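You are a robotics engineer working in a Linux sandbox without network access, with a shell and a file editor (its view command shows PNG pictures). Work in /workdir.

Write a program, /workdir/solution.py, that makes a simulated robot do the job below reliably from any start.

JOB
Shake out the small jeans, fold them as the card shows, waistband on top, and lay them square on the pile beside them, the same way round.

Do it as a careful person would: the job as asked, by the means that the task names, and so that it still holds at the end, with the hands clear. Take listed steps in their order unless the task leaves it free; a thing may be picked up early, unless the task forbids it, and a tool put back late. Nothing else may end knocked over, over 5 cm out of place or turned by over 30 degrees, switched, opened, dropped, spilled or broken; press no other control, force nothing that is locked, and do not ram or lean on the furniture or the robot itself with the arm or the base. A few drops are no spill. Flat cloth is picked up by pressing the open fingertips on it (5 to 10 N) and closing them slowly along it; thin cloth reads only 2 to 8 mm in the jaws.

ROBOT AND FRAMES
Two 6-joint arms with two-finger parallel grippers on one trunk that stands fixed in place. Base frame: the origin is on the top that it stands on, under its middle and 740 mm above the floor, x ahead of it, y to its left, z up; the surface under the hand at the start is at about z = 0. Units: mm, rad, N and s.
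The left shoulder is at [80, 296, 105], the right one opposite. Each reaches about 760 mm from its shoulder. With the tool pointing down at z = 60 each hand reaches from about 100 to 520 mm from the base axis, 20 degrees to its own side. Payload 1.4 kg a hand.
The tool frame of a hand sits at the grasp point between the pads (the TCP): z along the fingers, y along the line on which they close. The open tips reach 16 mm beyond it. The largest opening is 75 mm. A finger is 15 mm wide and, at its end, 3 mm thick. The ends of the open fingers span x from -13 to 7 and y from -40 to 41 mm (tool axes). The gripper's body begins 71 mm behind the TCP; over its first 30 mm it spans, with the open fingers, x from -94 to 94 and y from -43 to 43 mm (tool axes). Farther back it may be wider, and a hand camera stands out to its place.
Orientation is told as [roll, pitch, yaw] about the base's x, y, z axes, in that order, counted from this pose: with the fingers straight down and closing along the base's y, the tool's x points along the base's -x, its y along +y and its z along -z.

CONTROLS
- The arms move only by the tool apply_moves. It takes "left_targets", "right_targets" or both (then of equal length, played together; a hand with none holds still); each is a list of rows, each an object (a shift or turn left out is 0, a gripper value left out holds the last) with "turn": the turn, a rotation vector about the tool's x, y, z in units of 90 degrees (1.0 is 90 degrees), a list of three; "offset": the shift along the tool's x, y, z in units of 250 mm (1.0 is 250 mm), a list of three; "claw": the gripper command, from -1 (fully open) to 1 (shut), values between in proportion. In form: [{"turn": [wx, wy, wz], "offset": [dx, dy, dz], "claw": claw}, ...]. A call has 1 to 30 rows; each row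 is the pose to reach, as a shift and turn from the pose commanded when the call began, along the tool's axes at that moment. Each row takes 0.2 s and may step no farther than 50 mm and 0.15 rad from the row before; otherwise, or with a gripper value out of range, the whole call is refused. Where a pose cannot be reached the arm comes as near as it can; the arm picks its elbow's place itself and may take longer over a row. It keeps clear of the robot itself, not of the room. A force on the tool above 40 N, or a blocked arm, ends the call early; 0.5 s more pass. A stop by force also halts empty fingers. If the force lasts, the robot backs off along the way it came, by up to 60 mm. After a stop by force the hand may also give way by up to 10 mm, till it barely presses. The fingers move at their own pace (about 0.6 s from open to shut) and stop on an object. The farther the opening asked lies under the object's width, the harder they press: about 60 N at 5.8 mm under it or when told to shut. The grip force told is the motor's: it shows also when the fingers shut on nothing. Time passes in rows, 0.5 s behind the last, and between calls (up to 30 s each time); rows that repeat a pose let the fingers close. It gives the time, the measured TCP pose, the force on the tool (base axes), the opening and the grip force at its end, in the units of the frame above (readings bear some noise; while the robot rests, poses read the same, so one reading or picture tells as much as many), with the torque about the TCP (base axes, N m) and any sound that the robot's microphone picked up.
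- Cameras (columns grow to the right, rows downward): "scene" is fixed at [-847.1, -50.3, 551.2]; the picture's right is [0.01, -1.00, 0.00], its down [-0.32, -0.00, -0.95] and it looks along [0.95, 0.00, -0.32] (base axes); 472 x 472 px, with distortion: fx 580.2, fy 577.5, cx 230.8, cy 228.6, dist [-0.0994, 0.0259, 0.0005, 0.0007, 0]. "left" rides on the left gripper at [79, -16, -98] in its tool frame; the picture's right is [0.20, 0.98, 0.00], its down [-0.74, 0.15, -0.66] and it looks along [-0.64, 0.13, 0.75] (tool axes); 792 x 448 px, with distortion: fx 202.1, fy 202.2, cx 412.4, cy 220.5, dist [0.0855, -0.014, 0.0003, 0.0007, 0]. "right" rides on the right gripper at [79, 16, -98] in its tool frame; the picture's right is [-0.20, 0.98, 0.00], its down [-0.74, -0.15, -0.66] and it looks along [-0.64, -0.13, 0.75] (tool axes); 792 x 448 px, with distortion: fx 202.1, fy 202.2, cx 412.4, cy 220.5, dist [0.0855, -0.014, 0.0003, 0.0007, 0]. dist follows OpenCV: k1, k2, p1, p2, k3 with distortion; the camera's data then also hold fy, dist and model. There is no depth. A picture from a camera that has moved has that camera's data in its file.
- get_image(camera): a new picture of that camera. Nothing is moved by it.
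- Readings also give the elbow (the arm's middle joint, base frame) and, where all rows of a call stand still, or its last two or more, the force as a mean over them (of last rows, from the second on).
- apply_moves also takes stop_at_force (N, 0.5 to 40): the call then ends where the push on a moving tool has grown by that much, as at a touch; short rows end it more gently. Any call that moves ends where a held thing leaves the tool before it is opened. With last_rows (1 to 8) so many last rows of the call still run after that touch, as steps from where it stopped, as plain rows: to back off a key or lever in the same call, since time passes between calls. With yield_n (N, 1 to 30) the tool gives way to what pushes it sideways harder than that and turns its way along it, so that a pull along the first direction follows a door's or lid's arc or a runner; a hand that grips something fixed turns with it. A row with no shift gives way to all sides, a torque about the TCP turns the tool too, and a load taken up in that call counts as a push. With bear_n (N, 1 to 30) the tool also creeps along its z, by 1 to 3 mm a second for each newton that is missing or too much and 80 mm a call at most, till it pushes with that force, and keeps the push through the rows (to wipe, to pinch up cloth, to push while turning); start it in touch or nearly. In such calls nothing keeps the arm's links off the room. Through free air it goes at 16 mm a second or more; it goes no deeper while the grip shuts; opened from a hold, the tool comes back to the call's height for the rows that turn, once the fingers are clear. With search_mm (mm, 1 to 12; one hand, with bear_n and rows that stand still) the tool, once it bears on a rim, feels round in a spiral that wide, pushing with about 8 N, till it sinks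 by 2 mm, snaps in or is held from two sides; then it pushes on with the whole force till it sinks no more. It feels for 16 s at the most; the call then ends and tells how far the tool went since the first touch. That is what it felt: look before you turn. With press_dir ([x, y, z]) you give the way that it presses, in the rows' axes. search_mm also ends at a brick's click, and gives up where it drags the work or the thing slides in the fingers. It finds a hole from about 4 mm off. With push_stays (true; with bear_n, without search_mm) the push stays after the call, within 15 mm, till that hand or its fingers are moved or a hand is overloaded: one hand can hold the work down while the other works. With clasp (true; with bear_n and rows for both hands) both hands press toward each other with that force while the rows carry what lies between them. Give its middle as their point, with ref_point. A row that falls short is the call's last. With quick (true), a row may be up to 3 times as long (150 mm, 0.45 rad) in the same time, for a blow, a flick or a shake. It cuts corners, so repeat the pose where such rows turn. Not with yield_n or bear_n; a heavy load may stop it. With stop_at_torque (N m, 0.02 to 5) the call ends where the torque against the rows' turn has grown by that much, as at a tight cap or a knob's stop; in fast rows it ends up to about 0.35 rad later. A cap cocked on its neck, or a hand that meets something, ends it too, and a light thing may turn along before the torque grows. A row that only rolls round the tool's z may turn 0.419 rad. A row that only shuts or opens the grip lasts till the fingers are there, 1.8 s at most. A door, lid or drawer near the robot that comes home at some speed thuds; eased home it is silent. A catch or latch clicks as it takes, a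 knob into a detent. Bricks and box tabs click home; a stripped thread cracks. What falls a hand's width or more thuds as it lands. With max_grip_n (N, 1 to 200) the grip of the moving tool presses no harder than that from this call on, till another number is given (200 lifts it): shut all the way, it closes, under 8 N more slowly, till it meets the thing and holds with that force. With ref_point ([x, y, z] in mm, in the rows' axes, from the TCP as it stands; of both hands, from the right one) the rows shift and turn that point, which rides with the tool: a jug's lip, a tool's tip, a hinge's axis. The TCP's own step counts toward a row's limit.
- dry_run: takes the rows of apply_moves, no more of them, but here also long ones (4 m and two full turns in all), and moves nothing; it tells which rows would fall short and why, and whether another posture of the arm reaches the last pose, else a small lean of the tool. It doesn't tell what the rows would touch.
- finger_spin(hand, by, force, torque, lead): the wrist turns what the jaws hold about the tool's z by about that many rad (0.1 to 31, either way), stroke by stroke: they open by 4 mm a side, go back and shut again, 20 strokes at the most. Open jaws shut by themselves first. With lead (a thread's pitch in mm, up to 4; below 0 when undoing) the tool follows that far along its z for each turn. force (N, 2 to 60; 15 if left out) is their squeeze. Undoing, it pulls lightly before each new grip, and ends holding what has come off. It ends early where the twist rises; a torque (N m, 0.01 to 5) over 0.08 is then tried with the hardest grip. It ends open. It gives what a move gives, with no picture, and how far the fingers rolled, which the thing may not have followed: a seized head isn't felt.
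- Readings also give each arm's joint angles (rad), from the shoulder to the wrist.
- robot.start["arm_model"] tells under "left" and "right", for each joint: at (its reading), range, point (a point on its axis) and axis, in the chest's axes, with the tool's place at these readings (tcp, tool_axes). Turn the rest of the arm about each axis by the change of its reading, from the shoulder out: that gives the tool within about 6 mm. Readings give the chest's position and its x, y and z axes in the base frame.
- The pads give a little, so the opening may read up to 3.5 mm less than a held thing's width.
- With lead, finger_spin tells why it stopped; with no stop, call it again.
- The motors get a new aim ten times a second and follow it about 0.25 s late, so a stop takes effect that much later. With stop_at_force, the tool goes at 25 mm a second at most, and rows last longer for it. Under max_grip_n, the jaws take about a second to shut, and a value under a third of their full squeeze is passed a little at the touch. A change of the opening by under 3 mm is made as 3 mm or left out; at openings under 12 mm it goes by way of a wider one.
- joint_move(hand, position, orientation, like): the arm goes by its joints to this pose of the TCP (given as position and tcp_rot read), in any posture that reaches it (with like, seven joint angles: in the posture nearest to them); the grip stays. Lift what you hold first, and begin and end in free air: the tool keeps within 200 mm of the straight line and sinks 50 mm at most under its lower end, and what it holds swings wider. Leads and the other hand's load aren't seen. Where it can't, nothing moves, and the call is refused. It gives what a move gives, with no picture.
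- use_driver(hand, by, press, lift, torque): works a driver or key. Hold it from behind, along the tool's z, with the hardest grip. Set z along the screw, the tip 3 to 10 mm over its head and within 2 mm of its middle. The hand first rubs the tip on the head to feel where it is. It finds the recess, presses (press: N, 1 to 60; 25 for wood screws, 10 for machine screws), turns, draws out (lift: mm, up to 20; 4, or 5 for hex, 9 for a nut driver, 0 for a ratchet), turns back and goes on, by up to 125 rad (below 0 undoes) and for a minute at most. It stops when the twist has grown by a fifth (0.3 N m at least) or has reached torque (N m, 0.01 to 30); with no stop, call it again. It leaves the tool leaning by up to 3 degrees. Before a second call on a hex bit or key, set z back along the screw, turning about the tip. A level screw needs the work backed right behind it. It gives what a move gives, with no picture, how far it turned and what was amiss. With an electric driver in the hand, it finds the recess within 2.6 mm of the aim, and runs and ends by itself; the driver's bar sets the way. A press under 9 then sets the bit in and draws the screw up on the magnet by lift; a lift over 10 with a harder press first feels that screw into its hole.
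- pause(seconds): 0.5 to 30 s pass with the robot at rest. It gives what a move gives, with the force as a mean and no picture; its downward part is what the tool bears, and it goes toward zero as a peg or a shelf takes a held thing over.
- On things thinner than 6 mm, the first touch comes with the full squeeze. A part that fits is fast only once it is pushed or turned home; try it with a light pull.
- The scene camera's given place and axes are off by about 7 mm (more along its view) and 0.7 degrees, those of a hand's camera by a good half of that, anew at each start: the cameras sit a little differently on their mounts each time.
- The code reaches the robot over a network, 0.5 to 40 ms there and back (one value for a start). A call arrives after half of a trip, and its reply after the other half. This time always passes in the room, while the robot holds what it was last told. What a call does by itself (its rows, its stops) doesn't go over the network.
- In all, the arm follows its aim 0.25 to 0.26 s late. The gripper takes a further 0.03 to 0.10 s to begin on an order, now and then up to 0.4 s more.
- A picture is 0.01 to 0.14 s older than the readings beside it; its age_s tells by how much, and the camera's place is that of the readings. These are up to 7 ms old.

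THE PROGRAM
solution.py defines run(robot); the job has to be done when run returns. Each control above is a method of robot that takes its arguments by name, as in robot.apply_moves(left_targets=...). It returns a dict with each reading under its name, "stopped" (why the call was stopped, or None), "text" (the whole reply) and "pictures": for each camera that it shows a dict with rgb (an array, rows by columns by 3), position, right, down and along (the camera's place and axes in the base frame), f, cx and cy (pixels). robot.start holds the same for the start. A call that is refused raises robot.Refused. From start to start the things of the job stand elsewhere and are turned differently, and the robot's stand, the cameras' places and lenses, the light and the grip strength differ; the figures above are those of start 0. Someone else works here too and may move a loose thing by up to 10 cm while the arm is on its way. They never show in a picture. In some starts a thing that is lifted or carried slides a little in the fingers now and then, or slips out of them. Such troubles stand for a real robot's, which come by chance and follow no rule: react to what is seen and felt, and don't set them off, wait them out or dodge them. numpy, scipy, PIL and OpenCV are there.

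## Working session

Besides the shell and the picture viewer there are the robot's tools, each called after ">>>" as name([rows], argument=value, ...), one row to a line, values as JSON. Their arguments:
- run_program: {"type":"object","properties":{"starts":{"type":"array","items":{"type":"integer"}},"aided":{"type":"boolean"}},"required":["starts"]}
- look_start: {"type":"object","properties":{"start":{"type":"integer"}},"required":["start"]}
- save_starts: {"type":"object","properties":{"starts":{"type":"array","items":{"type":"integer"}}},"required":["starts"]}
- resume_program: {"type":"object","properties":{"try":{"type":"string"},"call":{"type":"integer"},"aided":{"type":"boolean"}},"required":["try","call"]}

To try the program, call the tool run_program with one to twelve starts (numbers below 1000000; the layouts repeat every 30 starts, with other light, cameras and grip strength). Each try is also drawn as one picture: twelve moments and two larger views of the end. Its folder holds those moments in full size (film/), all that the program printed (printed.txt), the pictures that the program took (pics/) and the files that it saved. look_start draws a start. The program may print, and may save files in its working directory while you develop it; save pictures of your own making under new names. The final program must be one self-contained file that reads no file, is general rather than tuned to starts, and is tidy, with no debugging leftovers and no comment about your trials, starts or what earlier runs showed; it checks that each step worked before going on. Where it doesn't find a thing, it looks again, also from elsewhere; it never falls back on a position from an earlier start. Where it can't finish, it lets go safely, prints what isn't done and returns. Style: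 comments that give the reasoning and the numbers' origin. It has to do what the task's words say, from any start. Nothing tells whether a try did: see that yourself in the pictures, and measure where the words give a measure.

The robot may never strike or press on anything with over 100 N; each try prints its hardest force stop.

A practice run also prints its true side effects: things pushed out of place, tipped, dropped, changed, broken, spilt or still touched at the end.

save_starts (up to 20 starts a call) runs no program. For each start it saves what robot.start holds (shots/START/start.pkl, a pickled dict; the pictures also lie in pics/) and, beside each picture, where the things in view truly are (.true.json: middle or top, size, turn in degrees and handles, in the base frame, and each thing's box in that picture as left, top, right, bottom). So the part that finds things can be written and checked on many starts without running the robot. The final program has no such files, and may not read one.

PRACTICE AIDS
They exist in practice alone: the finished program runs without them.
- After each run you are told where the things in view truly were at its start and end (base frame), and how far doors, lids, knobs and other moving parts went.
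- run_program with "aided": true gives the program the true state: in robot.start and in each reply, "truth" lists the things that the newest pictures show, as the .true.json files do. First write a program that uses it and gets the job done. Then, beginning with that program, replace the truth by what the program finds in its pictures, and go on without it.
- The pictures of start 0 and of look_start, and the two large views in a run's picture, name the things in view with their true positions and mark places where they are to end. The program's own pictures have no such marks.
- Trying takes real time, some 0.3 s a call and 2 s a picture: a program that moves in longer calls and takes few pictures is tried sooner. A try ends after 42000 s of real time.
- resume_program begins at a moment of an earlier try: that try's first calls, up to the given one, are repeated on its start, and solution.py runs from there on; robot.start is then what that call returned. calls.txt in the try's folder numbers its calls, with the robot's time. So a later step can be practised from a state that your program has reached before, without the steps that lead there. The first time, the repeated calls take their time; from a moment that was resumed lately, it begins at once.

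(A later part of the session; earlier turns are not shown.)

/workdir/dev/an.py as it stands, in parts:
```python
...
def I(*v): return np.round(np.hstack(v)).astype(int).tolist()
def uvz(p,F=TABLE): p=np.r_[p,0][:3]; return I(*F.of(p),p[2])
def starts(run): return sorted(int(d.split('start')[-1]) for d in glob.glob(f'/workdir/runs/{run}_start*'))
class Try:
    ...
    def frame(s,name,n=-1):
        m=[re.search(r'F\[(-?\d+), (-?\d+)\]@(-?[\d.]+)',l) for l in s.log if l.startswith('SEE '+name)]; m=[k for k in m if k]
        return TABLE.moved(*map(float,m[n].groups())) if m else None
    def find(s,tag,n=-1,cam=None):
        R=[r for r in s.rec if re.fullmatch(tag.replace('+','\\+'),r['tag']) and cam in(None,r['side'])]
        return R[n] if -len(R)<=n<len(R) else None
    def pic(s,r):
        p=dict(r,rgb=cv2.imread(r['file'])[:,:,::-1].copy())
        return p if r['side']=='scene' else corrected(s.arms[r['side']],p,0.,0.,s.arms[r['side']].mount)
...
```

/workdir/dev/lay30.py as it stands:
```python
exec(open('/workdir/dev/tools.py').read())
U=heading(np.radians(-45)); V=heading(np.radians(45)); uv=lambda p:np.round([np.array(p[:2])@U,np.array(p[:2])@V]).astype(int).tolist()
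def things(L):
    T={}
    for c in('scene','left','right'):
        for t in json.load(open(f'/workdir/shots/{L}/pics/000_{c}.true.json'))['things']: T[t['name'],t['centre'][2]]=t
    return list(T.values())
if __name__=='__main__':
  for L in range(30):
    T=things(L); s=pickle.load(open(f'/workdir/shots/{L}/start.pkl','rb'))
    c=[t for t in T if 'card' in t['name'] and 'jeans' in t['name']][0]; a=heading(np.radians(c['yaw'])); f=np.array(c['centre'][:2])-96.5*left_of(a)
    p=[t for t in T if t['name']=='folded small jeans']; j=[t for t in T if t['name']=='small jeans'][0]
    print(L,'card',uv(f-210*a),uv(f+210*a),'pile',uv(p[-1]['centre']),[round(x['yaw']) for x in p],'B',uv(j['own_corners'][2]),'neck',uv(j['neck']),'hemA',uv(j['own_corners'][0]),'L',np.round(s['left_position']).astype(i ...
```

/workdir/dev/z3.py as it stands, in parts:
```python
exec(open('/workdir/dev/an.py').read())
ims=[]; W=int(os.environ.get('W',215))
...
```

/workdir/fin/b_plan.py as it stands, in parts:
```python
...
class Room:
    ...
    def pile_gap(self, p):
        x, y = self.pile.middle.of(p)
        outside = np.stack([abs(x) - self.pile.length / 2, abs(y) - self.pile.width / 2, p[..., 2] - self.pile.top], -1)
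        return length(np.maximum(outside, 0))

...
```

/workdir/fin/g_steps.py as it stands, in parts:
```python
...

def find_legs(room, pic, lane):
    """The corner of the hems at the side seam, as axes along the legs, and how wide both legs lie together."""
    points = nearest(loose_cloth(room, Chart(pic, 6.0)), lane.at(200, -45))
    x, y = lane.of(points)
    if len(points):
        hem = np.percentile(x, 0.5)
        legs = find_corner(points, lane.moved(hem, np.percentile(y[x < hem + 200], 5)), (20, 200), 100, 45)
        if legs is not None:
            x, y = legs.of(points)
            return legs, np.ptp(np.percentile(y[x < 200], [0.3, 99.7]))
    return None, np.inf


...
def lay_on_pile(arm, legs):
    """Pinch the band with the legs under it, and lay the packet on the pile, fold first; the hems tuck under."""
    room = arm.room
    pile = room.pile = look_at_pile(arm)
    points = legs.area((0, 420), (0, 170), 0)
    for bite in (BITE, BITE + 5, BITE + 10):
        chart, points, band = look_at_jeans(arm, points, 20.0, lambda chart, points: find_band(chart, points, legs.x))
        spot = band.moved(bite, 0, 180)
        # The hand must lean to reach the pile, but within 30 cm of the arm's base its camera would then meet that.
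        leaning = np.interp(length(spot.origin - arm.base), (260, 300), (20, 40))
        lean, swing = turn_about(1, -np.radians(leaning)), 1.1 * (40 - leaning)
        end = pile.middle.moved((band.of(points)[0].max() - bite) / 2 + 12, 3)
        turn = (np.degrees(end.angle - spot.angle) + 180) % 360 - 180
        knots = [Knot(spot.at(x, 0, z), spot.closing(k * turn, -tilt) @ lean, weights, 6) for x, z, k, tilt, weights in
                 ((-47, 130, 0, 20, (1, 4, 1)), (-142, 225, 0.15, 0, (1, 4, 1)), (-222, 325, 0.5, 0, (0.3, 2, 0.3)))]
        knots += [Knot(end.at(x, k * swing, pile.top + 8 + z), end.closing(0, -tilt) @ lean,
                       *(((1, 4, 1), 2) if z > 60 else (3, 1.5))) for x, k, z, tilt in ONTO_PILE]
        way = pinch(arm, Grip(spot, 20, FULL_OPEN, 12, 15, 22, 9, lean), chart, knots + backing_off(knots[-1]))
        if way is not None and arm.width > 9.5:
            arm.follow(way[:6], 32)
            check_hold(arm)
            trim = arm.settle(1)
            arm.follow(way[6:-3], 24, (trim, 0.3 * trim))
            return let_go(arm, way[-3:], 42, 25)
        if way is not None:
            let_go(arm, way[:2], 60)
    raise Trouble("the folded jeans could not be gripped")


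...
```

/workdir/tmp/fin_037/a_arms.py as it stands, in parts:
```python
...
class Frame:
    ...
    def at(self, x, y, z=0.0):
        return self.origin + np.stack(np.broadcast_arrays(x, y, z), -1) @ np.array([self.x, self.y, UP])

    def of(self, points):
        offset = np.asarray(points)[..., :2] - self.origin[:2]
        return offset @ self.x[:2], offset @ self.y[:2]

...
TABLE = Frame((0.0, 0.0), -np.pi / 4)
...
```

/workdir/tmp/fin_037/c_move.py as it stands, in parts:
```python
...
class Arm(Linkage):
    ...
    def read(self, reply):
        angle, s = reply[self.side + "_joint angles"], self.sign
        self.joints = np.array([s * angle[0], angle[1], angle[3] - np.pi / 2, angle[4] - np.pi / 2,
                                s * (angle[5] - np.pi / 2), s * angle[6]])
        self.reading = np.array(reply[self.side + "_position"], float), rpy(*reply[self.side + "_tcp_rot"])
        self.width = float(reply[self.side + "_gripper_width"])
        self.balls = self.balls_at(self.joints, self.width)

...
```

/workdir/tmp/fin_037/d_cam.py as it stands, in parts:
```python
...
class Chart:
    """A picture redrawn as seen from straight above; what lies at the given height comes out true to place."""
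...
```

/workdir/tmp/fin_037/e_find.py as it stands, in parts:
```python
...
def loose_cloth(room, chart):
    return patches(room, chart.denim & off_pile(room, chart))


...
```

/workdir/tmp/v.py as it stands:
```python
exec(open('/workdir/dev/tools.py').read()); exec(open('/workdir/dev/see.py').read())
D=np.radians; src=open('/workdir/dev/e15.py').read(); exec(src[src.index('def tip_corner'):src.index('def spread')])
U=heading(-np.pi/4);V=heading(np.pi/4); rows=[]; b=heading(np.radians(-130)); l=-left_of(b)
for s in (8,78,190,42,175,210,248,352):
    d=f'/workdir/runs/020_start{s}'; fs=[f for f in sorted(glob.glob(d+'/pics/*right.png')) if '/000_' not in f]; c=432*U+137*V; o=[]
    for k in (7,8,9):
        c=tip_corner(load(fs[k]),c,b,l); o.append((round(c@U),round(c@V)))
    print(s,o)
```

```bash
cd /workdir; cat fin/a_arms.py fin/d_cam.py
```

```text
"""Shake out the small jeans, fold them leg on leg and in three, and lay them on their pile.

The right hand does the work and the left hand's camera watches. Gravity does the smoothing:
  1. Look round, calibrate both hands on the table's mottling, find the card, the pile and the heap.
  2. Turn back the leg that covers the waistband, take the band's corner, hang the jeans and shake them.
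  3. Lay them so that the band's other corner lies free, bring the held one onto it, and grip both.
  4. Hang them again, now leg on leg, draw them out on the table and lay the waist back over the legs.
  5. Pinch the band and the legs under it, lift, and lay the packet on the pile; the hems fold under.
Lengths are in mm, forces in N, and angles in rad unless a name or comment says degrees.
"""
import re
from collections import namedtuple

import cv2
import numpy as np
from scipy import ndimage
from scipy.linalg import block_diag
from scipy.optimize import least_squares
from scipy.spatial.transform import Rotation


class Trouble(Exception):
    """A step can't go on."""


# ------------------------------------------------------------------ geometry
UP = np.array([0.0, 0.0, 1.0])
TOOL_DOWN = np.diag([-1.0, 1.0, -1.0])
HALF_TURN = np.diag([-1.0, -1.0, 1.0])      # the jaws grip the same when rolled by half a turn


def turn_about(axis, angle):
    """Rotation matrices about a base axis (0, 1, 2) for an array of angles."""
    angle = np.asarray(angle, float)
    i, j = (axis + 1) % 3, (axis + 2) % 3
    R = np.zeros(angle.shape + (3, 3))
    R[..., axis, axis] = 1.0
    R[..., i, i] = R[..., j, j] = np.cos(angle)
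    R[..., j, i] = np.sin(angle)
    R[..., i, j] = -R[..., j, i]
    return R


def rpy(roll, pitch, yaw):
    return turn_about(2, yaw) @ turn_about(1, pitch) @ turn_about(0, roll) @ TOOL_DOWN


def rotvec(R):
    return Rotation.from_matrix(R).as_rotvec()


def rotmat(v):
    return Rotation.from_rotvec(v).as_matrix()


def length(v):
    return np.linalg.norm(v, axis=-1)


def bearing(v):
    return float(np.arctan2(v[1], v[0]))


class Frame:
    """Level axes with their origin on the table: x along a bearing, y to its left. Its methods take degrees."""

    def __init__(self, origin, angle):
        self.origin, self.angle = np.array([origin[0], origin[1], 0.0]), angle
        self.x, self.y, _ = turn_about(2, angle).T

    def at(self, x, y, z=0.0):
        return self.origin + np.stack(np.broadcast_arrays(x, y, z), -1) @ np.array([self.x, self.y, UP])

    def of(self, points):
        offset = np.asarray(points)[..., :2] - self.origin[:2]
        return offset @ self.x[:2], offset @ self.y[:2]

    def moved(self, x, y, turn=0.0):
        return Frame(self.at(x, y), self.angle + np.radians(turn))

    def area(self, xs, ys, z):
        """Nine points that span a level rectangle."""
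        return self.at(*np.meshgrid(np.linspace(*xs, 3), np.linspace(*ys, 3)), z).reshape(-1, 3)

    def closing(self, along, tilt=0.0):
        """The tool's turn when it closes along this bearing, the fingers tilted from straight down towards it."""
        return rpy(np.radians(tilt), 0.0, self.angle + np.radians(along - 90))

    def pointing(self, towards, rise, roll=0.0):
        """The tool's turn when it points along this bearing and rises from level; unrolled, its camera is below."""
        return rpy(0.0, -np.radians(90 + rise), self.angle + np.radians(towards)) @ turn_about(2, np.radians(roll))


# The robot is bolted on askew: the table runs 45 degrees to its right, and y points at the wall behind it.
TABLE = Frame((0.0, 0.0), -np.pi / 4)

# ------------------------------------------------------------------ the arms' geometry
# Lengths are read off robot.start["arm_model"]. Joint angles are counted here from the posture "upper arm
# upright, tool straight down", with the same signs for both arms: turn, shoulder, elbow, pitch, side, roll.
SHOULDER_OUT, SHOULDER_UP, UPPER_ARM, WRIST_DROP = 20.0, 105.0, 264.0, 74.0
FOREARM = np.array([245.0, 0.0, 60.0])
WRIST_TO_TCP = np.array([44.0, 0.0, 166.3])
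TIP, FULL_OPEN = 16.0, 75.0         # the fingertips lie TIP beyond the TCP
# The joints' ranges, less 0.06 rad, and less what would stretch the elbow or bring two wrist axes into line.
Q_LOW = np.array([-2.5, -1.47, -1.0, -3.04, -1.3, -2.0])
Q_HIGH = np.array([2.5, 2.0, 1.42, -0.09, 1.3, 2.0])


def wrist_angles(q):
    """The hand's pitch and its two other wrist angles."""
    return np.stack([q[..., 1] + q[..., 2] + q[..., 3], q[..., 4], q[..., 5]], -1)


class Linkage:
    """Where the parts of one arm are at given joint angles; all methods take arrays of postures."""

    def __init__(self, side):
        self.side, self.sign = side, 1.0 if side == "right" else -1.0
        self.base = np.array([60.0, -300.0 * self.sign, 0.0])
        # What the motors' readings miss, found by calibrate(): an angle for each joint, a shift of the
        # whole arm, and how the camera sits off its told place (three shifts, three turns).
        self.bias, self.shift, self.mount = np.zeros(6), np.zeros(3), np.zeros(6)

    def chain(self, q):
        """Shoulder, elbow, knuckle and wrist points, the wrist link's axes, and the tool's pose."""
        q = np.asarray(q, float) + self.bias
        Ra = turn_about(2, q[..., 0])
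        shoulder = self.base + self.shift + Ra @ np.array([SHOULDER_OUT, 0, SHOULDER_UP])
        elbow = shoulder + Ra @ turn_about(1, q[..., 1]) @ (UPPER_ARM * UP)
        knuckle = elbow + Ra @ turn_about(1, q[..., 1] + q[..., 2]) @ FOREARM
        Rw = Ra @ turn_about(1, q[..., 1] + q[..., 2] + q[..., 3])
        wrist = knuckle - Rw @ (WRIST_DROP * UP)
        R = Rw @ turn_about(0, -q[..., 4]) @ turn_about(2, -q[..., 5]) @ TOOL_DOWN
        return shoulder, elbow, knuckle, wrist, Rw, wrist + R @ WRIST_TO_TCP, R

    def pose_at(self, q):
        return self.chain(q)[5:]

    def reading_at(self, q):
        """The tool's pose as the robot itself reckons it."""
        p, R = self.pose_at(q - self.bias)
        return p - self.shift, R

    def tip_at(self, q):
        p, R = self.pose_at(q)
        return p + TIP * R[..., 2]

    def camera_on(self, p, R):
        """Place and axes (rows: right, down, along) of the hand's camera, from the mount's nominal figures."""
        s = self.sign
        axes = np.array([[-0.202 * s, 0.979, 0.0], [-0.738, -0.152 * s, -0.657], [-0.644, -0.133 * s, 0.754]])
        return p + R @ np.array([79.0, 16.0 * s, -98.0]), axes @ np.swapaxes(R, -1, -2)

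    def reach(self, tip, wrist):
        """Joint angles that put the fingertips at a place, given the wrist angles."""
        wrist = wrist + wrist_angles(self.bias)
        Rw = turn_about(1, wrist[..., 0])
        R = Rw @ turn_about(0, -wrist[..., 1]) @ turn_about(2, -wrist[..., 2]) @ TOOL_DOWN
        hand = R @ (WRIST_TO_TCP + TIP * UP) - Rw @ (WRIST_DROP * UP)
        t = tip - self.base - self.shift
        ahead = np.sqrt(np.maximum(t[..., 0] ** 2 + t[..., 1] ** 2 - hand[..., 1] ** 2, 1.0))
        turn = np.arctan2(t[..., 1], t[..., 0]) - np.arctan2(hand[..., 1], ahead)
        r, z = ahead - hand[..., 0] - SHOULDER_OUT, t[..., 2] - hand[..., 2] - SHOULDER_UP
        a, b, d = UPPER_ARM, length(FOREARM), np.hypot(r, z)
        shoulder = np.arctan2(r, z) - np.arccos(np.clip((a * a + d * d - b * b) / (2 * a * d), -1, 1))
        elbow = np.arctan2(FOREARM[2], FOREARM[0]) + np.arcsin(np.clip((a * a + b * b - d * d) / (2 * a * b), -1, 1))
        pitch = wrist[..., 0] - shoulder - elbow
        return np.stack([turn, shoulder, elbow, pitch, wrist[..., 1], wrist[..., 2]], -1) - self.bias

    def shifted(self, q, by):
        return np.clip(self.reach(self.tip_at(q) + by, wrist_angles(q)), Q_LOW, Q_HIGH)

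    def balls_at(self, q, opening=FULL_OPEN):
        """The arm as balls (centres, radii): 0-3 fingers, 4-10 gripper, 11-12 camera, 13-15 wrist, then links."""
        shoulder, elbow, knuckle, wrist, Rw, p, R = self.chain(q)
        h, s = opening / 2, self.sign
        hand = np.array([[-3, h + 2, 10, 6], [-3, -h - 2, 10, 6], [-10, h + 7, -25, 15], [-10, -h - 7, -25, 15],
                         [-18, h + 11, -62, 20], [-18, -h - 11, -62, 20], [-68, h + 11, -66, 17],
                         [-68, -h - 11, -66, 17], [-44, 30, -88, 34], [-44, -30, -88, 34], [-44, 0, -130, 33],
                         [88, 16 * s, -104, 22], [30, 10 * s, -115, 14]])
        heel = elbow + turn_about(2, q[..., 0]) @ turn_about(1, q[..., 1] + q[..., 2]) @ (FOREARM * UP)
        links = [wrist, wrist + Rw @ np.array([52.0, 0, 0]), knuckle]
        links += [knuckle + (heel - knuckle) * k for k in (0.25, 0.5, 0.75, 1.0)]
        links += [elbow + (shoulder - elbow) * k for k in (0.0, 0.25, 0.5, 0.75, 1.0)]
        links.append(np.broadcast_to(self.base + 40 * UP, shoulder.shape))
        centres = np.concatenate([p[..., None, :] + hand[:, :3] @ np.swapaxes(R, -1, -2), np.stack(links, -2)], -2)
        return centres, np.r_[hand[:, 3], 36, 40, 42, 32, 32, 34, 42, 48, 38, 33, 33, 44, 40]


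# ------------------------------------------------------------------ seeing
# What the hand hides of the right camera's picture with the jaws at PEEK (pixels); the left one is its mirror image.
HAND_OUTLINE = np.array([(390, 196), (430, 180), (508, 280), (526, 330), (562, 328), (562, 448), (284, 448),
                         (284, 360), (330, 328), (334, 293)])


def axes_of(pic):
    return np.array([pic["right"], pic["down"], pic["along"]], float)


def pixels(pic, sights):
    """Where directions in the camera's axes fall in its picture; those behind or far beside it fall outside."""
    depth = sights[..., 2]
    x, y = sights[..., 0] / np.maximum(depth, 1e-6), sights[..., 1] / np.maximum(depth, 1e-6)
    k1, k2, p1, p2, k3 = pic["dist"]
    r2 = x * x + y * y
    g = 1 + r2 * (k1 + r2 * (k2 + r2 * k3))
    u = pic["f"] * (x * g + 2 * p1 * x * y + p2 * (r2 + 2 * x * x)) + pic["cx"]
    v = pic["fy"] * (y * g + p1 * (r2 + 2 * y * y) + 2 * p2 * x * y) + pic["cy"]
    return np.where(((depth < 1) | (r2 > 4.4))[..., None], -1e4, np.stack([u, v], -1))      # the lens model ends at 4.4


def unhidden(side, shape):
    """Where a hand's picture shows the room."""
    free = np.zeros(shape[:2], np.uint8)
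    free[2:-2, 2:-2] = 1
    return cv2.fillPoly(free, [HAND_OUTLINE * [-1, 1] + [825, 0] if side == "left" else HAND_OUTLINE], 0)


def sampled(pic, points):
    """The colours that a picture shows at a grid of places, and which of them it sees."""
    rgb = cv2.GaussianBlur(pic["rgb"].astype(np.float32), (0, 0), 0.6)
    uv = pixels(pic, (points - pic["position"]) @ axes_of(pic).T).astype(np.float32)
    seen = cv2.remap(unhidden(pic["side"], rgb.shape), uv, None, cv2.INTER_NEAREST) > 0
    return cv2.remap(rgb, uv, None, cv2.INTER_LINEAR), seen


class Chart:
    """A picture redrawn as seen from straight above; what lies at the given height comes out true to place."""
    CELL = 2.0
    POINTS = TABLE.at(*np.meshgrid(np.arange(-200, 1000, CELL), np.arange(-280, 500, CELL), indexing="ij"))

    def __init__(self, pic, height):
        self.height, self.eye = height, pic["position"]
        self.rgb, self.seen = sampled(pic, self.POINTS + height * UP)
        self.seen &= length((self.POINTS - pic["position"])[..., :2]) < 2.0 * pic["position"][2]    # not too slanting
        # Blue against red, counted from the light table's, doesn't change with shade or colour cast.
        blue, light = np.log((self.rgb[..., 2] + 8) / (self.rgb[..., 0] + 8)), self.rgb.sum(-1)
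        if not self.seen.any():
            raise Trouble("the camera doesn't show the table")
        self.cast = pic.get("cast") or np.median(blue[self.seen & (light >= np.percentile(light[self.seen], 70))])
        self.blue = blue - self.cast
        self.light = light / (np.percentile(light[self.seen], 80) + 1)
        # Denim has 0.3 to 0.6; closing bridges its yellow stitches.
        self.denim = ndimage.binary_closing(self.seen & (ndimage.gaussian_filter(self.blue, 0.7) > 0.14), iterations=2)


def viewpoint(arm, points, avoid=()):
    """A posture from which the hand's camera sees all these points, from as near and as steeply as it can."""
    lens = arm.robot.start["pictures"][arm.side]
    free = ndimage.distance_transform_edt(unhidden(arm.side, lens["rgb"].shape))

    def merit(q):
        place, axes = arm.camera_on(*arm.pose_at(q))
        sight = points - place[:, None]
        far, uv = length(sight), pixels(lens, sight @ np.swapaxes(axes, 1, 2))
        margin = ndimage.map_coordinates(free, [uv[..., 1], uv[..., 0]], order=0)
        balls, radii = arm.balls_at(q)
        balls = balls[:, None, 16:] - place[:, None, None]
        along = np.clip((balls * sight[:, :, None]).sum(-1) / far[..., None] ** 2, 0, 1)
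        hidden = (length(balls - along[..., None] * sight[:, :, None]) < radii[16:]).any(-1)
        sharp = (sight[..., 2] / far) ** 2 * 400 / np.maximum(far, 220)
        value = (np.clip(margin / 20, 0, 1) * ~hidden * (3 + sharp)).mean(-1) - 0.1 * abs(q - arm.aim).max(-1)
        for taken in avoid:
            value -= np.maximum(1 - length(place - taken) / 120, 0)
        return np.where(arm.room.clearance(arm, q, PEEK, 110.0) > 22, value, -9)

    rng = np.random.default_rng(0)
    q = rng.uniform([-1.0, -1.2, -1.0, -1.6, -1.2, -1.95], [1.0, 0.8, 1.0, -0.12, 1.2, 1.95], (2500, 6))
    q[:, 0] += bearing(points.mean(0) - arm.base)
    for spread in (0.3, 0.2, 0.1):
        best = q[np.argsort(-merit(q))[:12]]
        q = np.vstack([best, np.repeat(best, 50, 0) + rng.normal(0, spread, (600, 6))])
        q = np.clip(q, Q_LOW + 0.03, Q_HIGH - 0.03)
    return q[merit(q).argmax()]


def look_for(arm, points, find, name):
    """What find makes of a picture of these points. While it gives None, the hand looks again from elsewhere."""
    places = []
    for _ in range(3):
        arm.go(viewpoint(arm, points, places))
        pic = arm.picture()
        found = find(pic)
        if found is not None:
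            return found
        places.append(pic["position"])
        points = points + 0.3 * (points - points.mean(0))
    raise Trouble("%s was not found" % name)


# ------------------------------------------------------------------ calibration
# The hand lies degrees from where it is read, which is centimetres in a picture from 40 cm. The table's mottling
# must look the same from every posture; that gives the joints' hidden angles, and so the true camera and fingertips.
def corrected(arm, pic, bias, shift, mount):
    """A picture as told by the robot, with its camera where a further bias and shift and this mount put it."""
    p0, R0 = arm.reading_at(pic["joints"])
    p1, R1 = arm.pose_at(pic["joints"] + bias)
    off = arm.camera_on(p1 + shift + R1 @ mount[:3], R1)[0] - arm.camera_on(p0, R0)[0]
    right, down, along = axes_of(pic) @ (R1 @ rotmat(mount[3:]) @ R0.T).T
    return dict(pic, position=pic["position"] + off, right=right, down=down, along=along)


def mottling(chart):
    """The fine pattern of the bare table, and where it shows."""
    light = np.log(chart.light + 0.03)
    bare = chart.seen & (ndimage.gaussian_filter(light, 1) > -0.4) & (abs(ndimage.gaussian_filter(chart.blue, 1.5)) < 0.07)
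    bare = cv2.erode(bare.astype(np.float32), np.ones((9, 9)))
    fine, broad = (cv2.GaussianBlur(light * bare, (0, 0), s) / (cv2.GaussianBlur(bare, (0, 0), s) + 1e-4)
                   for s in (1.2, 4))
    spots = (fine - broad) * bare
    return np.clip(spots / (np.sqrt((spots ** 2).sum() / (bare.sum() + 1)) + 1e-6), -3, 3).astype(np.float32), bare


def same_spots(first, second, search, half=20):
    """Pairs of places where two mottlings show the same patch of table; search and half count cells."""
    (a, a_bare), (b, b_bare), pairs, wide = first, second, [], half + search
    for i in range(wide, a.shape[0] - wide, half):
        for j in range(wide, a.shape[1] - wide, half):
            patch = np.s_[i - half:i + half + 1, j - half:j + half + 1]
            if min(a_bare[patch].mean(), b_bare[patch].mean()) < 0.5:
                continue
            fit = cv2.matchTemplate(b[i - wide:i + wide + 1, j - wide:j + wide + 1], a[patch], cv2.TM_CCORR_NORMED)
            r, c = np.unravel_index(fit.argmax(), fit.shape)
            if fit[r, c] > 0.35 and 0 < r < 2 * search and 0 < c < 2 * search:
                dr, dc = ((v[0] - v[2]) / (2 * (v[0] + v[2]) - 4 * v[1] - 1e-9)
                          for v in (fit[r - 1:r + 2, c], fit[r, c - 1:c + 2]))
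                off = (r + dr - search) * TABLE.x + (c + dc - search) * TABLE.y
                pairs.append([Chart.POINTS[i, j], Chart.POINTS[i, j] + Chart.CELL * off])
    return np.reshape(pairs, (-1, 2, 3))


def calibrate(arm, pics, known=()):
    """Find an arm's bias from pictures taken before any was known; returns them corrected, or None.

    The first picture is the one from the start. Corrected pictures of the other hand tie the two arms together.
    """
    home = pics[0]["joints"]
    level = 4.0 if known else 1e-3
    # How large each unknown may be, by the robot's description: degrees at the wrist, millimetres elsewhere.
    spread = np.r_[1e-4, 0.008, 0.008, 0.05, 0.05, 0.05, level, level, 4.0, [2.0] * 3, [0.005] * 3]

    def model(x):
        # The fingertips are read nearly right where the arm starts, which ties the chart to the base.
        x = x * spread
        return x[:6], arm.pose_at(home)[0] - arm.pose_at(home + x[:6])[0] + x[6:9], x[9:]

    def views(x):
        return [corrected(arm, pic, *model(x)) for pic in pics] + list(known)

    def on_table(pic, sights):
        d = sights @ axes_of(pic)
        return (pic["position"] - d * pic["position"][2] / d[:, 2:])[:, :2]

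    def gaps(x):
        now = views(x)
        return np.concatenate([on_table(now[i], a) - on_table(now[j], b) for i, j, a, b in links])

    def misfit(x, scale):
        g = gaps(x) / scale
        size = length(g)[:, None] + 1e-9
        return np.r_[0.5 * (g / size * np.sqrt(np.log1p(size ** 2))).ravel(), x]      # false pairs count little

    x = np.zeros(len(spread))
    for search, scales in ((32, (12.0, 4.0)), (10, (2.5,)), (5, (1.5,))):
        now, links = views(x), []
        patterns = [mottling(Chart(pic, 0.0)) for pic in now]
        for i, j in ((i, j) for i in range(len(now)) for j in range(min(i, len(pics)))):
            pairs = same_spots(patterns[i], patterns[j], search)
            links.append((i, j, *((pairs[:, k] - now[n]["position"]) @ axes_of(now[n]).T for k, n in enumerate((i, j)))))
        if sum(len(link[2]) for link in links) < 25:
            return None
        for scale in scales:
            x = least_squares(misfit, x, args=(scale,), max_nfev=30).x
    if np.median(length(gaps(x))) > 4.0:        # a good fit leaves about a cell
        return None
    now = views(x)
    arm.bias, arm.shift, arm.mount = model(x)
    arm.cast = np.median([Chart(pic, 0.0).cast for pic in now[1:4]])      # close views may show too little of the table
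    return now[:len(pics)]
```

```bash
cd /workdir; cat dev/x9.py; for s in 27 32 83 105 134 153 200 210 261 282 305 352; do echo -n "$s: "; grep "^PIC" runs/036_start$s/log.txt | tail -4 | awk '{printf "%s top %s | ", $3, $NF}'; echo; done; for s in 27 32 83 105 134 153 200 210 261 282 305 352; do echo -n "$s: "; grep "^PIC.*lay_on_pile.look_at_jeans" runs/037_start$s/log.txt | head -1 | sed 's/.* w [0-9.]*//' | tr '\n' ' '; grep "^PIC" runs/037_start$s/log.txt | tail -1 | sed 's/.* w [0-9.]*//'; done
```

```text
wrap(Arm,'squeeze',lambda r,a,w:(log('SQ',a.side,w,a.width),snap('sq','left','right') if w in (26,45) else None)[3:] or None)
wrap(G,'shake',lambda r,a:snap('hang','right'))
az=(72,92)[N%2]; roll=(-45,-58)[N//2%2]; log('PAR az',az,'roll',roll)
RAISE[-1]=(-500,0,650,az,9,roll,10); DRAG[:3]=[(-495,0,590,az,5,roll),(-350,0,555,az,3,roll),(-295,0,520,(az+90)/2,0,-40)]
def look_end():
    a=ARMS['right']; p=a.room.pile; v=viewpoint(a,p.middle.area((-150,150),(-125,125),100)); a.play(a.way_to(v,PEEK,150.)); a.picture(); log('END',REC[-1]['truth'])
def after_run():
    look_end(); wrap(Arm,'play',lambda r,*a:snap('up')); smooth_down(ARMS['right']); look_end()
27: smooth_down+up top 135.0 | smooth_down+up top 134.0 | after_run+up top 134.0 | after_run top 134.0 | 
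32: smooth_down+up top 122.0 | smooth_down+up top 122.0 | after_run+up top 122.0 | after_run top 122.0 | 
83: smooth_down+up top 125.0 | smooth_down+up top 125.0 | after_run+up top 125.0 | after_run top 125.0 | 
105: smooth_down+up top 123.0 | smooth_down+up top 123.0 | after_run+up top 123.0 | after_run top 123.0 | 
134: smooth_down+up top 130.0 | smooth_down+up top 124.0 | after_run+up top 124.0 | after_run top 124.0 | 
153: smooth_down+up top 132.0 | smooth_down+up top 132.0 | after_run+up top 131.0 | after_run top 131.0 | 
200: smooth_down+up top 130.0 | smooth_down+up top 130.0 | after_run+up top 130.0 | after_run top 130.0 | 
210: smooth_down+up top 144.0 | smooth_down+up top 144.0 | after_run+up top 144.0 | after_run top 144.0 | 
261: smooth_down+up top 132.0 | smooth_down+up top 132.0 | after_run+up top 132.0 | after_run top 132.0 | 
282: smooth_down+up top 129.0 | smooth_down+up top 129.0 | after_run+up top 129.0 | after_run top 129.0 | 
305: smooth_down+up top 122.0 | smooth_down+up top 122.0 | after_run+up top 122.0 | after_run top 122.0 | 
352: smooth_down+up top 125.0 | smooth_down+up top 123.0 | after_run+up top 123.0 | after_run top 123.0 | 
27:  [[127, 52, 9], [153, 71, 5], [310, 88, 45], [327, 78, 24], [351, 132, 9]] top 58.0  [[663, -18, 78], [667, -25, 79], [683, 133, 125], [668, 110, 111], [723, 91, 97]] top 134.0
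32:  [[147, 99, 13], [161, 77, 11], [330, 71, 29], [340, 86, 13], [346, 178, 25]] top 50.0  [[658, 5, 79], [635, -7, 79], [658, 133, 121], [670, 110, 106], [764, 127, 110]] top 127.0
83:  [[103, 39, 10], [127, 54, 6], [296, 20, 25], [298, 12, 17], [309, 125, 23]] top 39.0  [[664, -23, 85], [691, -23, 83], [657, 122, 116], [649, 112, 106], [756, 153, 108]] top 123.0
105:  [[128, 83, 9], [178, 83, 6], [308, 74, 23], [321, 82, 10], [321, 178, 19]] top 48.0  [[653, 6, 79], [660, 18, 84], [651, 135, 124], [658, 114, 108], [754, 144, 105]] top 130.0
134:  [[119, 113, 9], [189, 122, 12], [296, 122, 25], [305, 116, 14], [298, 227, 13]] top 43.0  [[655, 4, 78], [646, -6, 87], [654, 124, 118], [646, 101, 103], [750, 127, 89]] top 123.0
153:  [[134, 13, 8], [177, 11, 2], [310, 20, 34], [332, 32, 11], [363, 110, 6]] top 57.0  [[643, -27, 79], [647, -62, 79], [650, 125, 117], [671, 91, 104], [749, 117, 85]] top 132.0
200:  [[134, 96, 9], [286, 156, 1], [324, 93, 27], [339, 88, 14], [371, 192, 20]] top 47.0  [[716, -42, 85], [720, -30, 84], [724, 113, 121], [711, 96, 118], [814, 84, 87]] top 142.0
210:  [[154, 75, 13], [163, 73, 4], [324, 41, 26], [337, 54, 11], [346, 146, 22]] top 59.0  [[592, -26, 79], [583, -55, 79], [590, 112, 117], [610, 95, 104], [692, 117, 100]] top 125.0
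261:  [[125, 5, 8], [187, 52, 2], [315, 18, 50], [322, 4, 24], [343, 112, 6]] top 57.0  [[650, -6, 84], [693, -6, 79], [660, 108, 118], [653, 97, 105], [762, 112, 97]] top 130.0
282:  [[116, 64, 13], [129, 49, 13], [294, 42, 23], [301, 37, 14], [319, 145, 26]] top 45.0  [[704, -13, 79], [696, -35, 79], [714, 117, 118], [717, 96, 106], [814, 124, 96]] top 127.0
305:  [[131, 83, 10], [255, 124, 2], [321, 79, 32], [329, 90, 11], [357, 189, 22]] top 52.0  [[632, -30, 78], [638, -45, 87], [658, 119, 132], [669, 103, 110], [769, 91, 97]] top 132.0
352:  [[118, 78, 8], [177, 100, 1], [298, 78, 24], [304, 85, 11], [317, 187, 16]] top 48.0  [[665, -21, 79], [665, -33, 79], [657, 121, 123], [665, 106, 106], [759, 132, 90]] top 127.0
```

View /workdir/runs/037_start352/film.png

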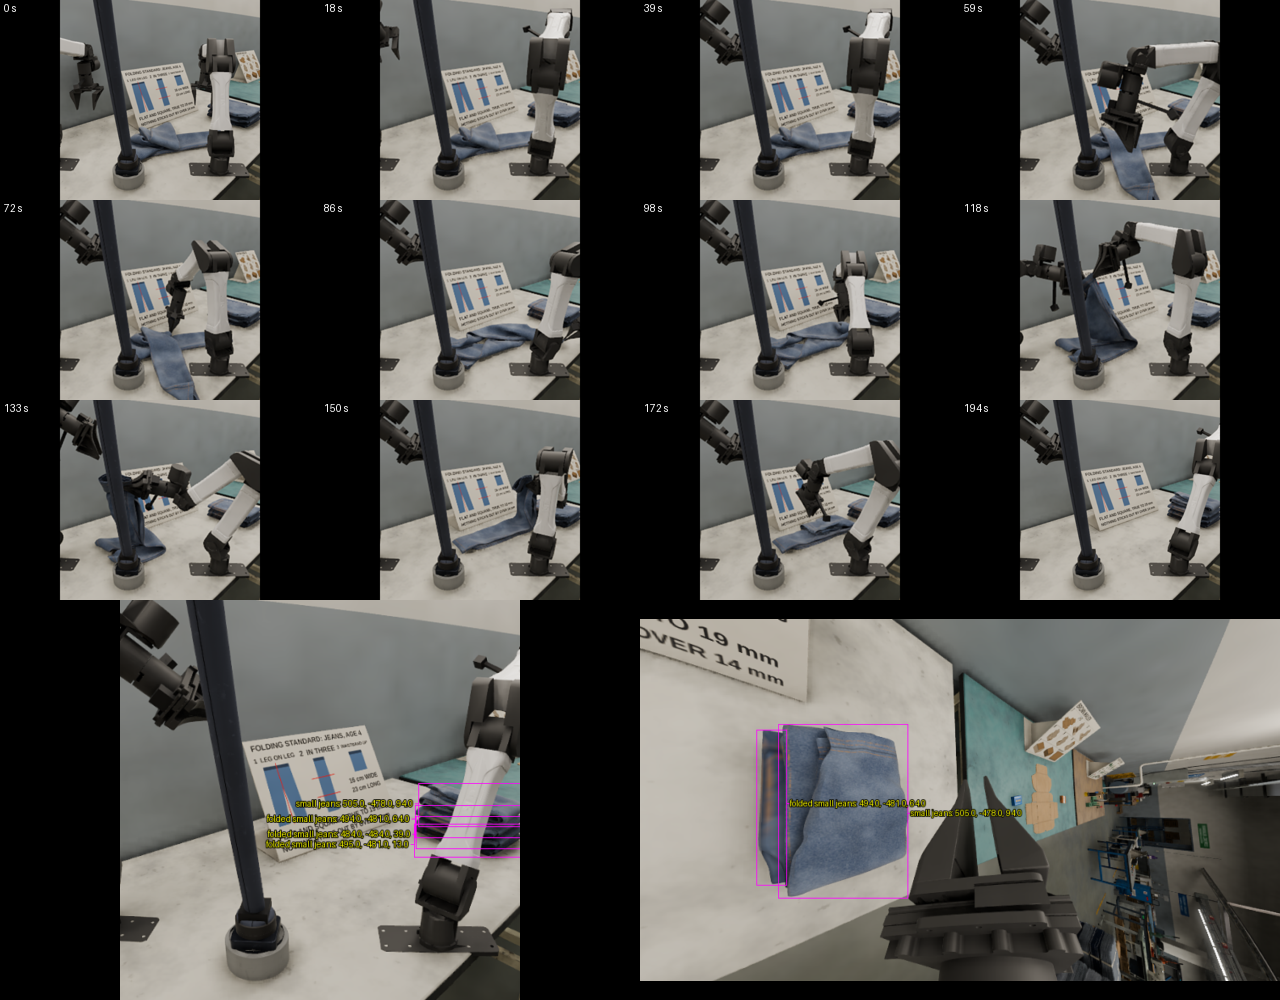

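```bash
cd /workdir; python3 dev/lay30.py | head -32; cat > dev/a1.py <<'E'
exec(open('/workdir/dev/an.py').read())
for run in sys.argv[1:]:
  for st in starts(run):
    T=Try(run,st); band=T.frame('find_band'); legs=T.frame('find_legs'); r=T.find('lay_on_pile.look_at_jeans',-1)
    if r is None or band is None: continue
    lane=T.frame('lane_in'); pts=max(loose_cloth(T.room,Chart(T.pic(r),12.)),key=len)
    print(run,st,'lane',uvz(lane.origin)[:2],'%.0f'%np.degrees(lane.angle-TABLE.angle),'legs',uvz(legs.origin)[:2],'%.0f'%np.degrees(legs.angle-TABLE.angle),'in lane',I(*lane.of(legs.origin),lane.of(legs.at(300,0))[1]),'band',uvz(band.origin)[:2],'%.0f'%((np.degrees(band.angle-TABLE.angle)+180)%360-180),'x',I(band.origin[0]),'card gap %.0f'%-T.room.card.foot.of(pts)[1].max(),'pile gap %.0f'%T.room.pile_gap(pts).min())
E
python3 dev/a1.py 037
```

```text
0 card [184, 243] [602, 199] pile [640, 11] [-45, -44, -46] B [296, 124] neck [216, 178] hemA [444, -103] L [297, 243, 133] R [396, -296, 122] []
1 card [120, 242] [540, 234] pile [690, 10] [-45, -44, -46] B [312, 73] neck [258, 152] hemA [364, -194] L [298, 244, 150] R [397, -297, 122] []
2 card [96, 257] [516, 250] pile [690, 10] [-45, -44, -46] B [288, 94] neck [232, 173] hemA [345, -171] L [299, 244, 179] R [393, -296, 123] []
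3 card [52, 184] [471, 199] pile [690, 10] [-45, -44, -46] B [342, 114] neck [260, 164] hemA [496, -109] L [297, 243, 137] R [396, -296, 122] []
4 card [128, 227] [547, 256] pile [690, 10] [-45, -44, -46] B [295, 77] neck [230, 148] hemA [387, -178] L [294, 244, 146] R [396, -296, 122] []
5 card [133, 263] [552, 234] pile [690, 10] [-45, -44, -46] B [301, 124] neck [220, 176] hemA [455, -100] L [297, 244, 136] R [398, -296, 121] []
6 card [97, 240] [516, 211] pile [690, 10] [-45, -44, -46] B [331, 96] neck [249, 146] hemA [491, -123] L [298, 242, 122] R [396, -296, 121] []
7 card [267, 208] [687, 200] pile [690, 10] [-45, -44, -46] B [301, 105] neck [242, 180] hemA [372, -158] L [298, 243, 122] R [397, -296, 122] []
8 card [265, 258] [685, 265] pile [740, 11] [-45, -44, -46] B [321, 105] neck [245, 163] hemA [456, -131] L [297, 243, 126] R [397, -297, 122] []
9 card [58, 258] [478, 266] pile [690, 10] [-45, -44, -46] B [371, 77] neck [322, 159] hemA [409, -192] L [300, 245, 293] R [395, -296, 121] []
10 card [102, 263] [522, 277] pile [690, 10] [-45, -44, -46] B [323, 78] neck [243, 129] hemA [478, -144] L [299, 244, 178] R [397, -296, 121] []
11 card [270, 211] [689, 189] pile [690, 10] [-45, -44, -46] B [295, 111] neck [233, 183] hemA [376, -148] L [295, 244, 147] R [394, -297, 122] []
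12 card [231, 280] [651, 280] pile [740, 11] [-45, -44, -46] B [325, 101] neck [250, 161] hemA [455, -137] L [297, 243, 136] R [396, -297, 122] []
13 card [155, 218] [572, 269] pile [690, 10] [-45, -44, -46] B [385, 66] neck [344, 153] hemA [394, -204] L [297, 244, 140] R [393, -297, 125] []
14 card [137, 227] [557, 234] pile [690, 10] [-45, -44, -46] B [322, 83] neck [274, 165] hemA [353, -187] L [297, 244, 128] R [396, -296, 121] []
15 card [65, 254] [479, 181] pile [690, 10] [-45, -44, -46] B [287, 130] neck [218, 195] hemA [395, -120] L [299, 243, 292] R [397, -296, 121] []
16 card [207, 274] [625, 238] pile [690, 10] [-45, -44, -46] B [343, 107] neck [284, 182] hemA [416, -155] L [298, 243, 120] R [396, -297, 122] []
17 card [178, 259] [595, 207] pile [690, 10] [-45, -44, -46] B [286, 129] neck [219, 197] hemA [383, -125] L [297, 244, 124] R [396, -297, 122] []
18 card [168, 278] [588, 278] pile [690, 10] [-45, -44, -46] B [340, 74] neck [261, 128] hemA [486, -155] L [298, 243, 119] R [398, -296, 122] []
19 card [54, 194] [471, 238] pile [690, 10] [-45, -44, -46] B [315, 112] neck [245, 177] hemA [423, -137] L [297, 243, 128] R [396, -296, 121] []
20 card [239, 209] [659, 223] pile [740, 11] [-45, -44, -46] B [450, 83] neck [383, 151] hemA [552, -168] L [298, 243, 122] R [397, -296, 121] []
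21 card [216, 192] [636, 192] pile [690, 10] [-45, -44, -46] B [272, 127] neck [204, 192] hemA [379, -123] L [298, 243, 125] R [396, -297, 122] []
22 card [224, 230] [643, 201] pile [690, 10] [-45, -44, -46] B [321, 120] neck [246, 180] hemA [450, -119] L [297, 244, 132] R [396, -297, 122] []
23 card [289, 173] [698, 268] pile [690, 10] [-45, -44, -46] B [320, 98] neck [255, 167] hemA [416, -156] L [297, 243, 128] R [396, -297, 122] []
24 card [235, 219] [653, 183] pile [690, 10] [-45, -44, -46] B [342, 89] neck [259, 136] hemA [507, -127] L [297, 244, 128] R [396, -296, 121] []
25 card [197, 271] [616, 234] pile [690, 10] [-45, -44, -46] B [356, 127] neck [273, 175] hemA [515, -93] L [298, 243, 120] R [396, -296, 122] []
26 card [230, 227] [649, 256] pile [690, 10] [-45, -44, -46] B [353, 37] neck [290, 110] hemA [435, -221] L [297, 244, 130] R [398, -296, 122] []
27 card [74, 267] [484, 179] pile [690, 10] [-45, -44, -46] B [300, 92] neck [230, 158] hemA [409, -156] L [300, 244, 180] R [396, -296, 122] []
28 card [64, 199] [478, 264] pile [690, 10] [-45, -44, -46] B [332, 122] neck [265, 189] hemA [433, -131] L [297, 244, 142] R [398, -296, 122] []
29 card [51, 190] [469, 234] pile [690, 10] [-45, -44, -46] B [364, 70] neck [310, 148] hemA [419, -196] L [298, 243, 131] R [396, -297, 122] []
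037 27 lane [525, 78] -6 legs [126, 46] -8 in lane [-393, -74, -84] band [321, 103] -7 x [300] card gap 3 pile gap 37
037 32 lane [526, 132] -2 legs [143, 72] -9 in lane [-381, -73, -110] band [347, 110] -7 x [323] card gap 67 pile gap 11
037 83 lane [525, 80] -6 legs [101, 21] -12 in lane [-416, -103, -134] band [303, 56] -14 x [254] card gap 1 pile gap 49
037 105 lane [525, 78] -6 legs [127, 73] -10 in lane [-395, -47, -68] band [316, 117] -11 x [306] card gap 1 pile gap 27
037 134 lane [526, 125] -3 legs [115, 109] -8 in lane [-410, -37, -64] band [297, 164] -7 x [326] card gap -5 pile gap 63
037 153 lane [525, 78] -6 legs [132, -1] -7 in lane [-383, -120, -125] band [325, 57] -15 x [270] card gap 69 pile gap 49
037 200 lane [526, 118] -4 legs [134, 85] -12 in lane [-389, -60, -102] band [344, 114] -4 x [324] card gap 4 pile gap 83
037 210 lane [503, 98] -6 legs [147, 44] -11 in lane [-348, -91, -117] band [335, 80] -10 x [293] card gap 69 pile gap 21
037 261 lane [525, 78] -6 legs [124, -4] -6 in lane [-390, -123, -123] band [311, 50] -9 x [255] card gap 61 pile gap 45
037 282 lane [526, 132] -2 legs [108, 32] -9 in lane [-414, -115, -151] band [299, 71] -15 x [262] card gap 119 pile gap 111
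037 305 lane [526, 132] -2 legs [134, 83] -11 in lane [-390, -63, -110] band [334, 114] -6 x [317] card gap 54 pile gap 43
037 352 lane [525, 100] -6 legs [112, 61] -9 in lane [-407, -82, -98] band [302, 107] -11 x [289] card gap 39 pile gap 61
```

```bash
cd /workdir; cat dev/y11.py; python3 dev/y11.py 037; python3 dev/y11.py 038; cat dev/x11.py; cat dev/v.py
```

```text
exec(open('/workdir/dev/an.py').read())
run=sys.argv[1]
f=lambda v:''.join('%4d'%k for k in v)
print('st n | hang: tipz, hemA, hemB (lane, rel. tip; z abs) | neck(tool) | drag: hemA rel tip, B-A, neck(tool) | width')
for st in starts(run):
    T=Try(run,st); lane=T.frame('lane_in'); W=[l.split()[-1].strip(')') for l in T.log if l.startswith('SEE find_legs')]
    for n in range(8):
        h,d=T.find('draw_out+hang',n,'left'),T.find('draw_out',n,'left')
        if d is None or not d['truth'] or not h['truth']: continue
        rel=lambda r,k:I(np.array(lane.of(k))-lane.of(r['tip']),k[2]); tool=lambda r:I(((marks(r)[4]-r['tip'])@r['turn'])[[2,1]])
        m=marks(d)
        print('%3d'%st,n,'|',I(h['tip'][2])[0],f(rel(h,marks(h)[0])),' ',f(rel(h,marks(h)[1])),'|',f(tool(h)),'|',f(rel(d,m[0])[:2]),' ',f(I(np.array(lane.of(m[1]))-lane.of(m[0]))),' ',f(tool(d)),'|',W[n] if n<len(W) else '')
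st n | hang: tipz, hemA, hemB (lane, rel. tip; z abs) | neck(tool) | drag: hemA rel tip, B-A, neck(tool) | width
 27 0 | 640   26 -57  67     45 -25  73 |   -5 105 | -412 -70     25  22      7  81 | 136
 32 0 | 635   40 -19  65     68 -42  65 |   16  74 | -405 -49     14 -21     32  62 | 138
 83 0 | 639    5 -33  47     40 -13  52 |   52  62 | -439 -88     22  17     65  21 | 133
105 0 | 637   11 -15  64     45  -5  74 |  -53 -19 | -418 -39     49   7    -36 -55 | 116
134 0 | 638   20 -17  62     46  -4  73 |  -36 -32 | -429 -35     69  14    -39 -57 | 115
153 0 | 642   -1 -65  71     26 -64  76 |   22  82 | -400-109     41   4     27  65 | 122
200 0 | 642   49 -30  53     65   6 103 |   32  73 | -408 -55    145  77     48  55 | 144
210 0 | 636   38  23  67     55 -24  64 |   25  70 | -361 -17     12 -73     41  49 | 209
210 1 | 638   18  16  65     50 -34  64 |   26  70 | -388 -32     19 -45     38  51 | 183
210 2 | 638  -10 -23  64     28 -26  63 |   23  72 | -373 -65      9  -2     34  55 | 139
261 0 | 643   14 -79  74     39 -25  78 |    7  90 | -408-118     51  57     27  78 | 134
282 0 | 639   14 -43  55     46 -69  63 |   38  71 | -430-100     16 -11     61  37 | 142
305 0 | 637   13 -47  59     58 -26  79 |   24  72 | -415 -68    121  50     52  49 | 119
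352 0 | 639   17 -32  60     65 -35  71 |   21  84 | -423 -64     57  27     29  64 | 118
st n | hang: tipz, hemA, hemB (lane, rel. tip; z abs) | neck(tool) | drag: hemA rel tip, B-A, neck(tool) | width
 27 0 | 643  -49  12   8    -75 -94  42 | -100  98 | -517 -20     58 -82    -38  55 | 165
 32 0 | 636  -56   7  39    -39 -77  42 |   63  29 | -372  14      6 -32     56  -7 | inf
 32 1 | 645   54   3   8    -69 -40  57 | -124  69 | -446   5    -16   9   -123  41 | inf
 32 2 | 644   16 -64   8    -86 -56  57 | -104  75 | -465 -55     19  45    -82  24 | 155
 83 0 | 644   17 -55  60     58 -26  64 |   53  52 | -432 -55     27  18     66 -14 | 136
 83 1 | 641    0 -60  55     42 -34  57 |   57  47 | -363 -33     38   8     67 -10 | 140
105 0 | 640    5 -55  46     46 -18  54 |   56  44 | -354 -41     28  14     63 -16 | 136
105 1 | 647   30 -64  56     68 -32  62 |   58  41 | -439 -66     24  15     64  -7 | 140
134 0 | 641    9  -5  65     38  -1  75 |   20  80 | -422 -18     43  -1     32  57 | 114
134 1 | 640  -12 -15  63     16 -16  70 |   21  81 | -336 -17     31  -8     29  60 | 119
153 0 | 638  -15  -5  59     52 -39  68 |   45  37 | -338   2     39 -35     54   4 | 120
153 1 | 643  -37  -7  64     44 -40  70 |   46  37 | -431 -42     36  -9     55   2 | 129
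200 0 | 642   26 -68  53     69 -42  63 |   23  78 | -446 -80     36  24     50  54 | 132
200 1 | 644    1 -75  55     58 -52  63 |   20  79 | -366 -56     38  22     48  55 | 134
210 0 | 640   36 -21  55     24 -64  64 |   61  19 | -302 -23     10 -40     57 -11 | 147
210 1 | 642   18 -32  56     10 -68  67 |   61  18 | -380 -62     17 -43     58 -16 | 150
261 0 | 639  -19 -36  56     20 -56  68 |   46  54 | -424 -47     28 -21     68   9 | 133
261 1 | 641  -25 -36  58     16 -57  62 |   47  56 | -343   5     10 -40     66  17 | 137
282 0 | 638  -10 -56  54     54 -19  59 |   46  40 | -344 -41     39  13     59  -7 | 147
282 1 | 643  -15 -72  61     43 -24  62 |   47  38 | -435 -87     18  41     60   3 | 152
282 2 | 643  -19 -69  60     31 -22  61 |   48  39 | -353 -44     41  29     60  -7 | 153
305 0 | 641   46   2  70     46 -59  67 |   26  68 | -399 -29     15 -69     47  53 | 175
305 1 | 644   20 -24  71     36 -67  68 |   27  69 | -318 -17     -1 -51     44  56 | 154
305 2 | 641    9 -33  68     23 -63  65 |   26  69 | -398 -47      5 -37     46  54 | 143
352 0 | 641   34 -16  49     26 -73  67 |   60  14 | -341 -31     17 -56     56 -14 | 165
352 1 | 641   17 -26  50      4 -70  65 |   60  12 | -419 -62     19 -44     55 -18 | 162
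352 2 | 642   25 -25  52     14 -75  67 |   60  12 | -327 -22     13 -46     55 -17 | 157
352 3 | 643   19 -26  52      8 -72  67 |   61  12 | -419 -59     19 -43     55 -20 | 161
352 4 | 643   24 -23  52     11 -73  67 |   62  11 | -336 -25     17 -37     56 -18 | 153


wrap(Arm,'squeeze',lambda r,a,w:(log('SQ',a.side,w,a.width),snap('sq','left','right'))[3:] or None)
wrap(G,'shake',lambda r,a:snap('hang','right'))
DEEP=START not in (83,200,261,305); log('PAR deep',DEEP)
RIGHT_IN[:]=[(0,0,5,-25),(14,-26,20,-25),(43,-36,20,-22),(43,-20,5,-45)]
if DEEP:
    LEFT_IN[3:]=[(33,-68,-5),(58,-49,-28),(74,-21,-52)]; RIGHT_IN[:]=[(0,0,5,-25),(14,-26,20,-28),(60,-36,20,-28),(60,-20,5,-45)]
    FOLD_BACK[:]=[(k[0],k[1]+d,*k[2:]) for k,d in zip(FOLD_BACK,(10,10,10,10,10,12,15))]
def draw_out(arm):
    def along_lane(path): return arm.plan([flat(lane, share * run, 0, *rest) for share, *rest in path])
    lane, run = lane_in(arm.room); arm.follow(along_lane(RAISE[-1:]))
    for n,widest in enumerate((0, 150, 155, 160, 170)):
        shake(arm); way = along_lane(DRAG); trim = arm.settle(1); Q=(n+N)%2; log('PAR Q',Q)
        if Q:
            arm.follow([arm.shifted(way[0][-1],10*UP)],36,(trim,trim)); arm.play([way[1][-1]+trim,(way[2][-1]+way[3][-1])/2+trim,way[3][-1]+trim],quick=True); way=way[4:]
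        arm.follow(way, 36, (trim, 0.5 * trim)); check_hold(arm)
        legs, width = find_legs(arm.room, watch(arm.other), lane)
        if width < widest: return legs, 0.5 * trim
        arm.other.go(LEFT_ASIDE); arm.follow(along_lane(RAISE))
    raise Trouble("the legs would not lie on each other")
def after_run():
    log('END',REC[-1]['truth']); snap('end','left','scene')
_inspect=inspect
def inspect(a):
    try: _inspect(a)
    except Trouble as t: print(t)
# v.py RUN "tag:n:cam,..." FRAME x0,x1,y0,y1,z S K [starts]   FRAME: T table, P pile, or a finder's name; Z = zoom at u,v,z,w,h
exec(open('/workdir/dev/an.py').read())
run,specs,fr,b,S,K=sys.argv[1:7]; b=list(map(float,b.split(','))); S=float(S); ims=[]
for st in sys.argv[7:] or starts(run):
    T=Try(run,st)
    for spec in specs.split(','):
        tag,n,cam=(spec.split(':')+[None])[:3]; r=T.find(tag,int(n),cam); F=TABLE if fr in 'TZ' else T.pile.moved(0,0,-90) if fr=='P' else T.frame(fr)
        if r is None or F is None: continue
        im=zoom(T.pic(r),TABLE.at(*b[:3]),b[3:],S) if fr=='Z' else view(T.pic(r),F,b[:2],b[2:4],b[4],S,mark=not os.environ.get('NOMARK'))
        if fr=='P': cv2.rectangle(im,I((-92-b[0])*S,(b[3]-118)*S),I((92-b[0])*S,(b[3]+118)*S),(0,255,255),1)
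        ims.append((im,f'{st} {n}'))
sheet(ims,int(K),os.environ.get('O','a'))
```

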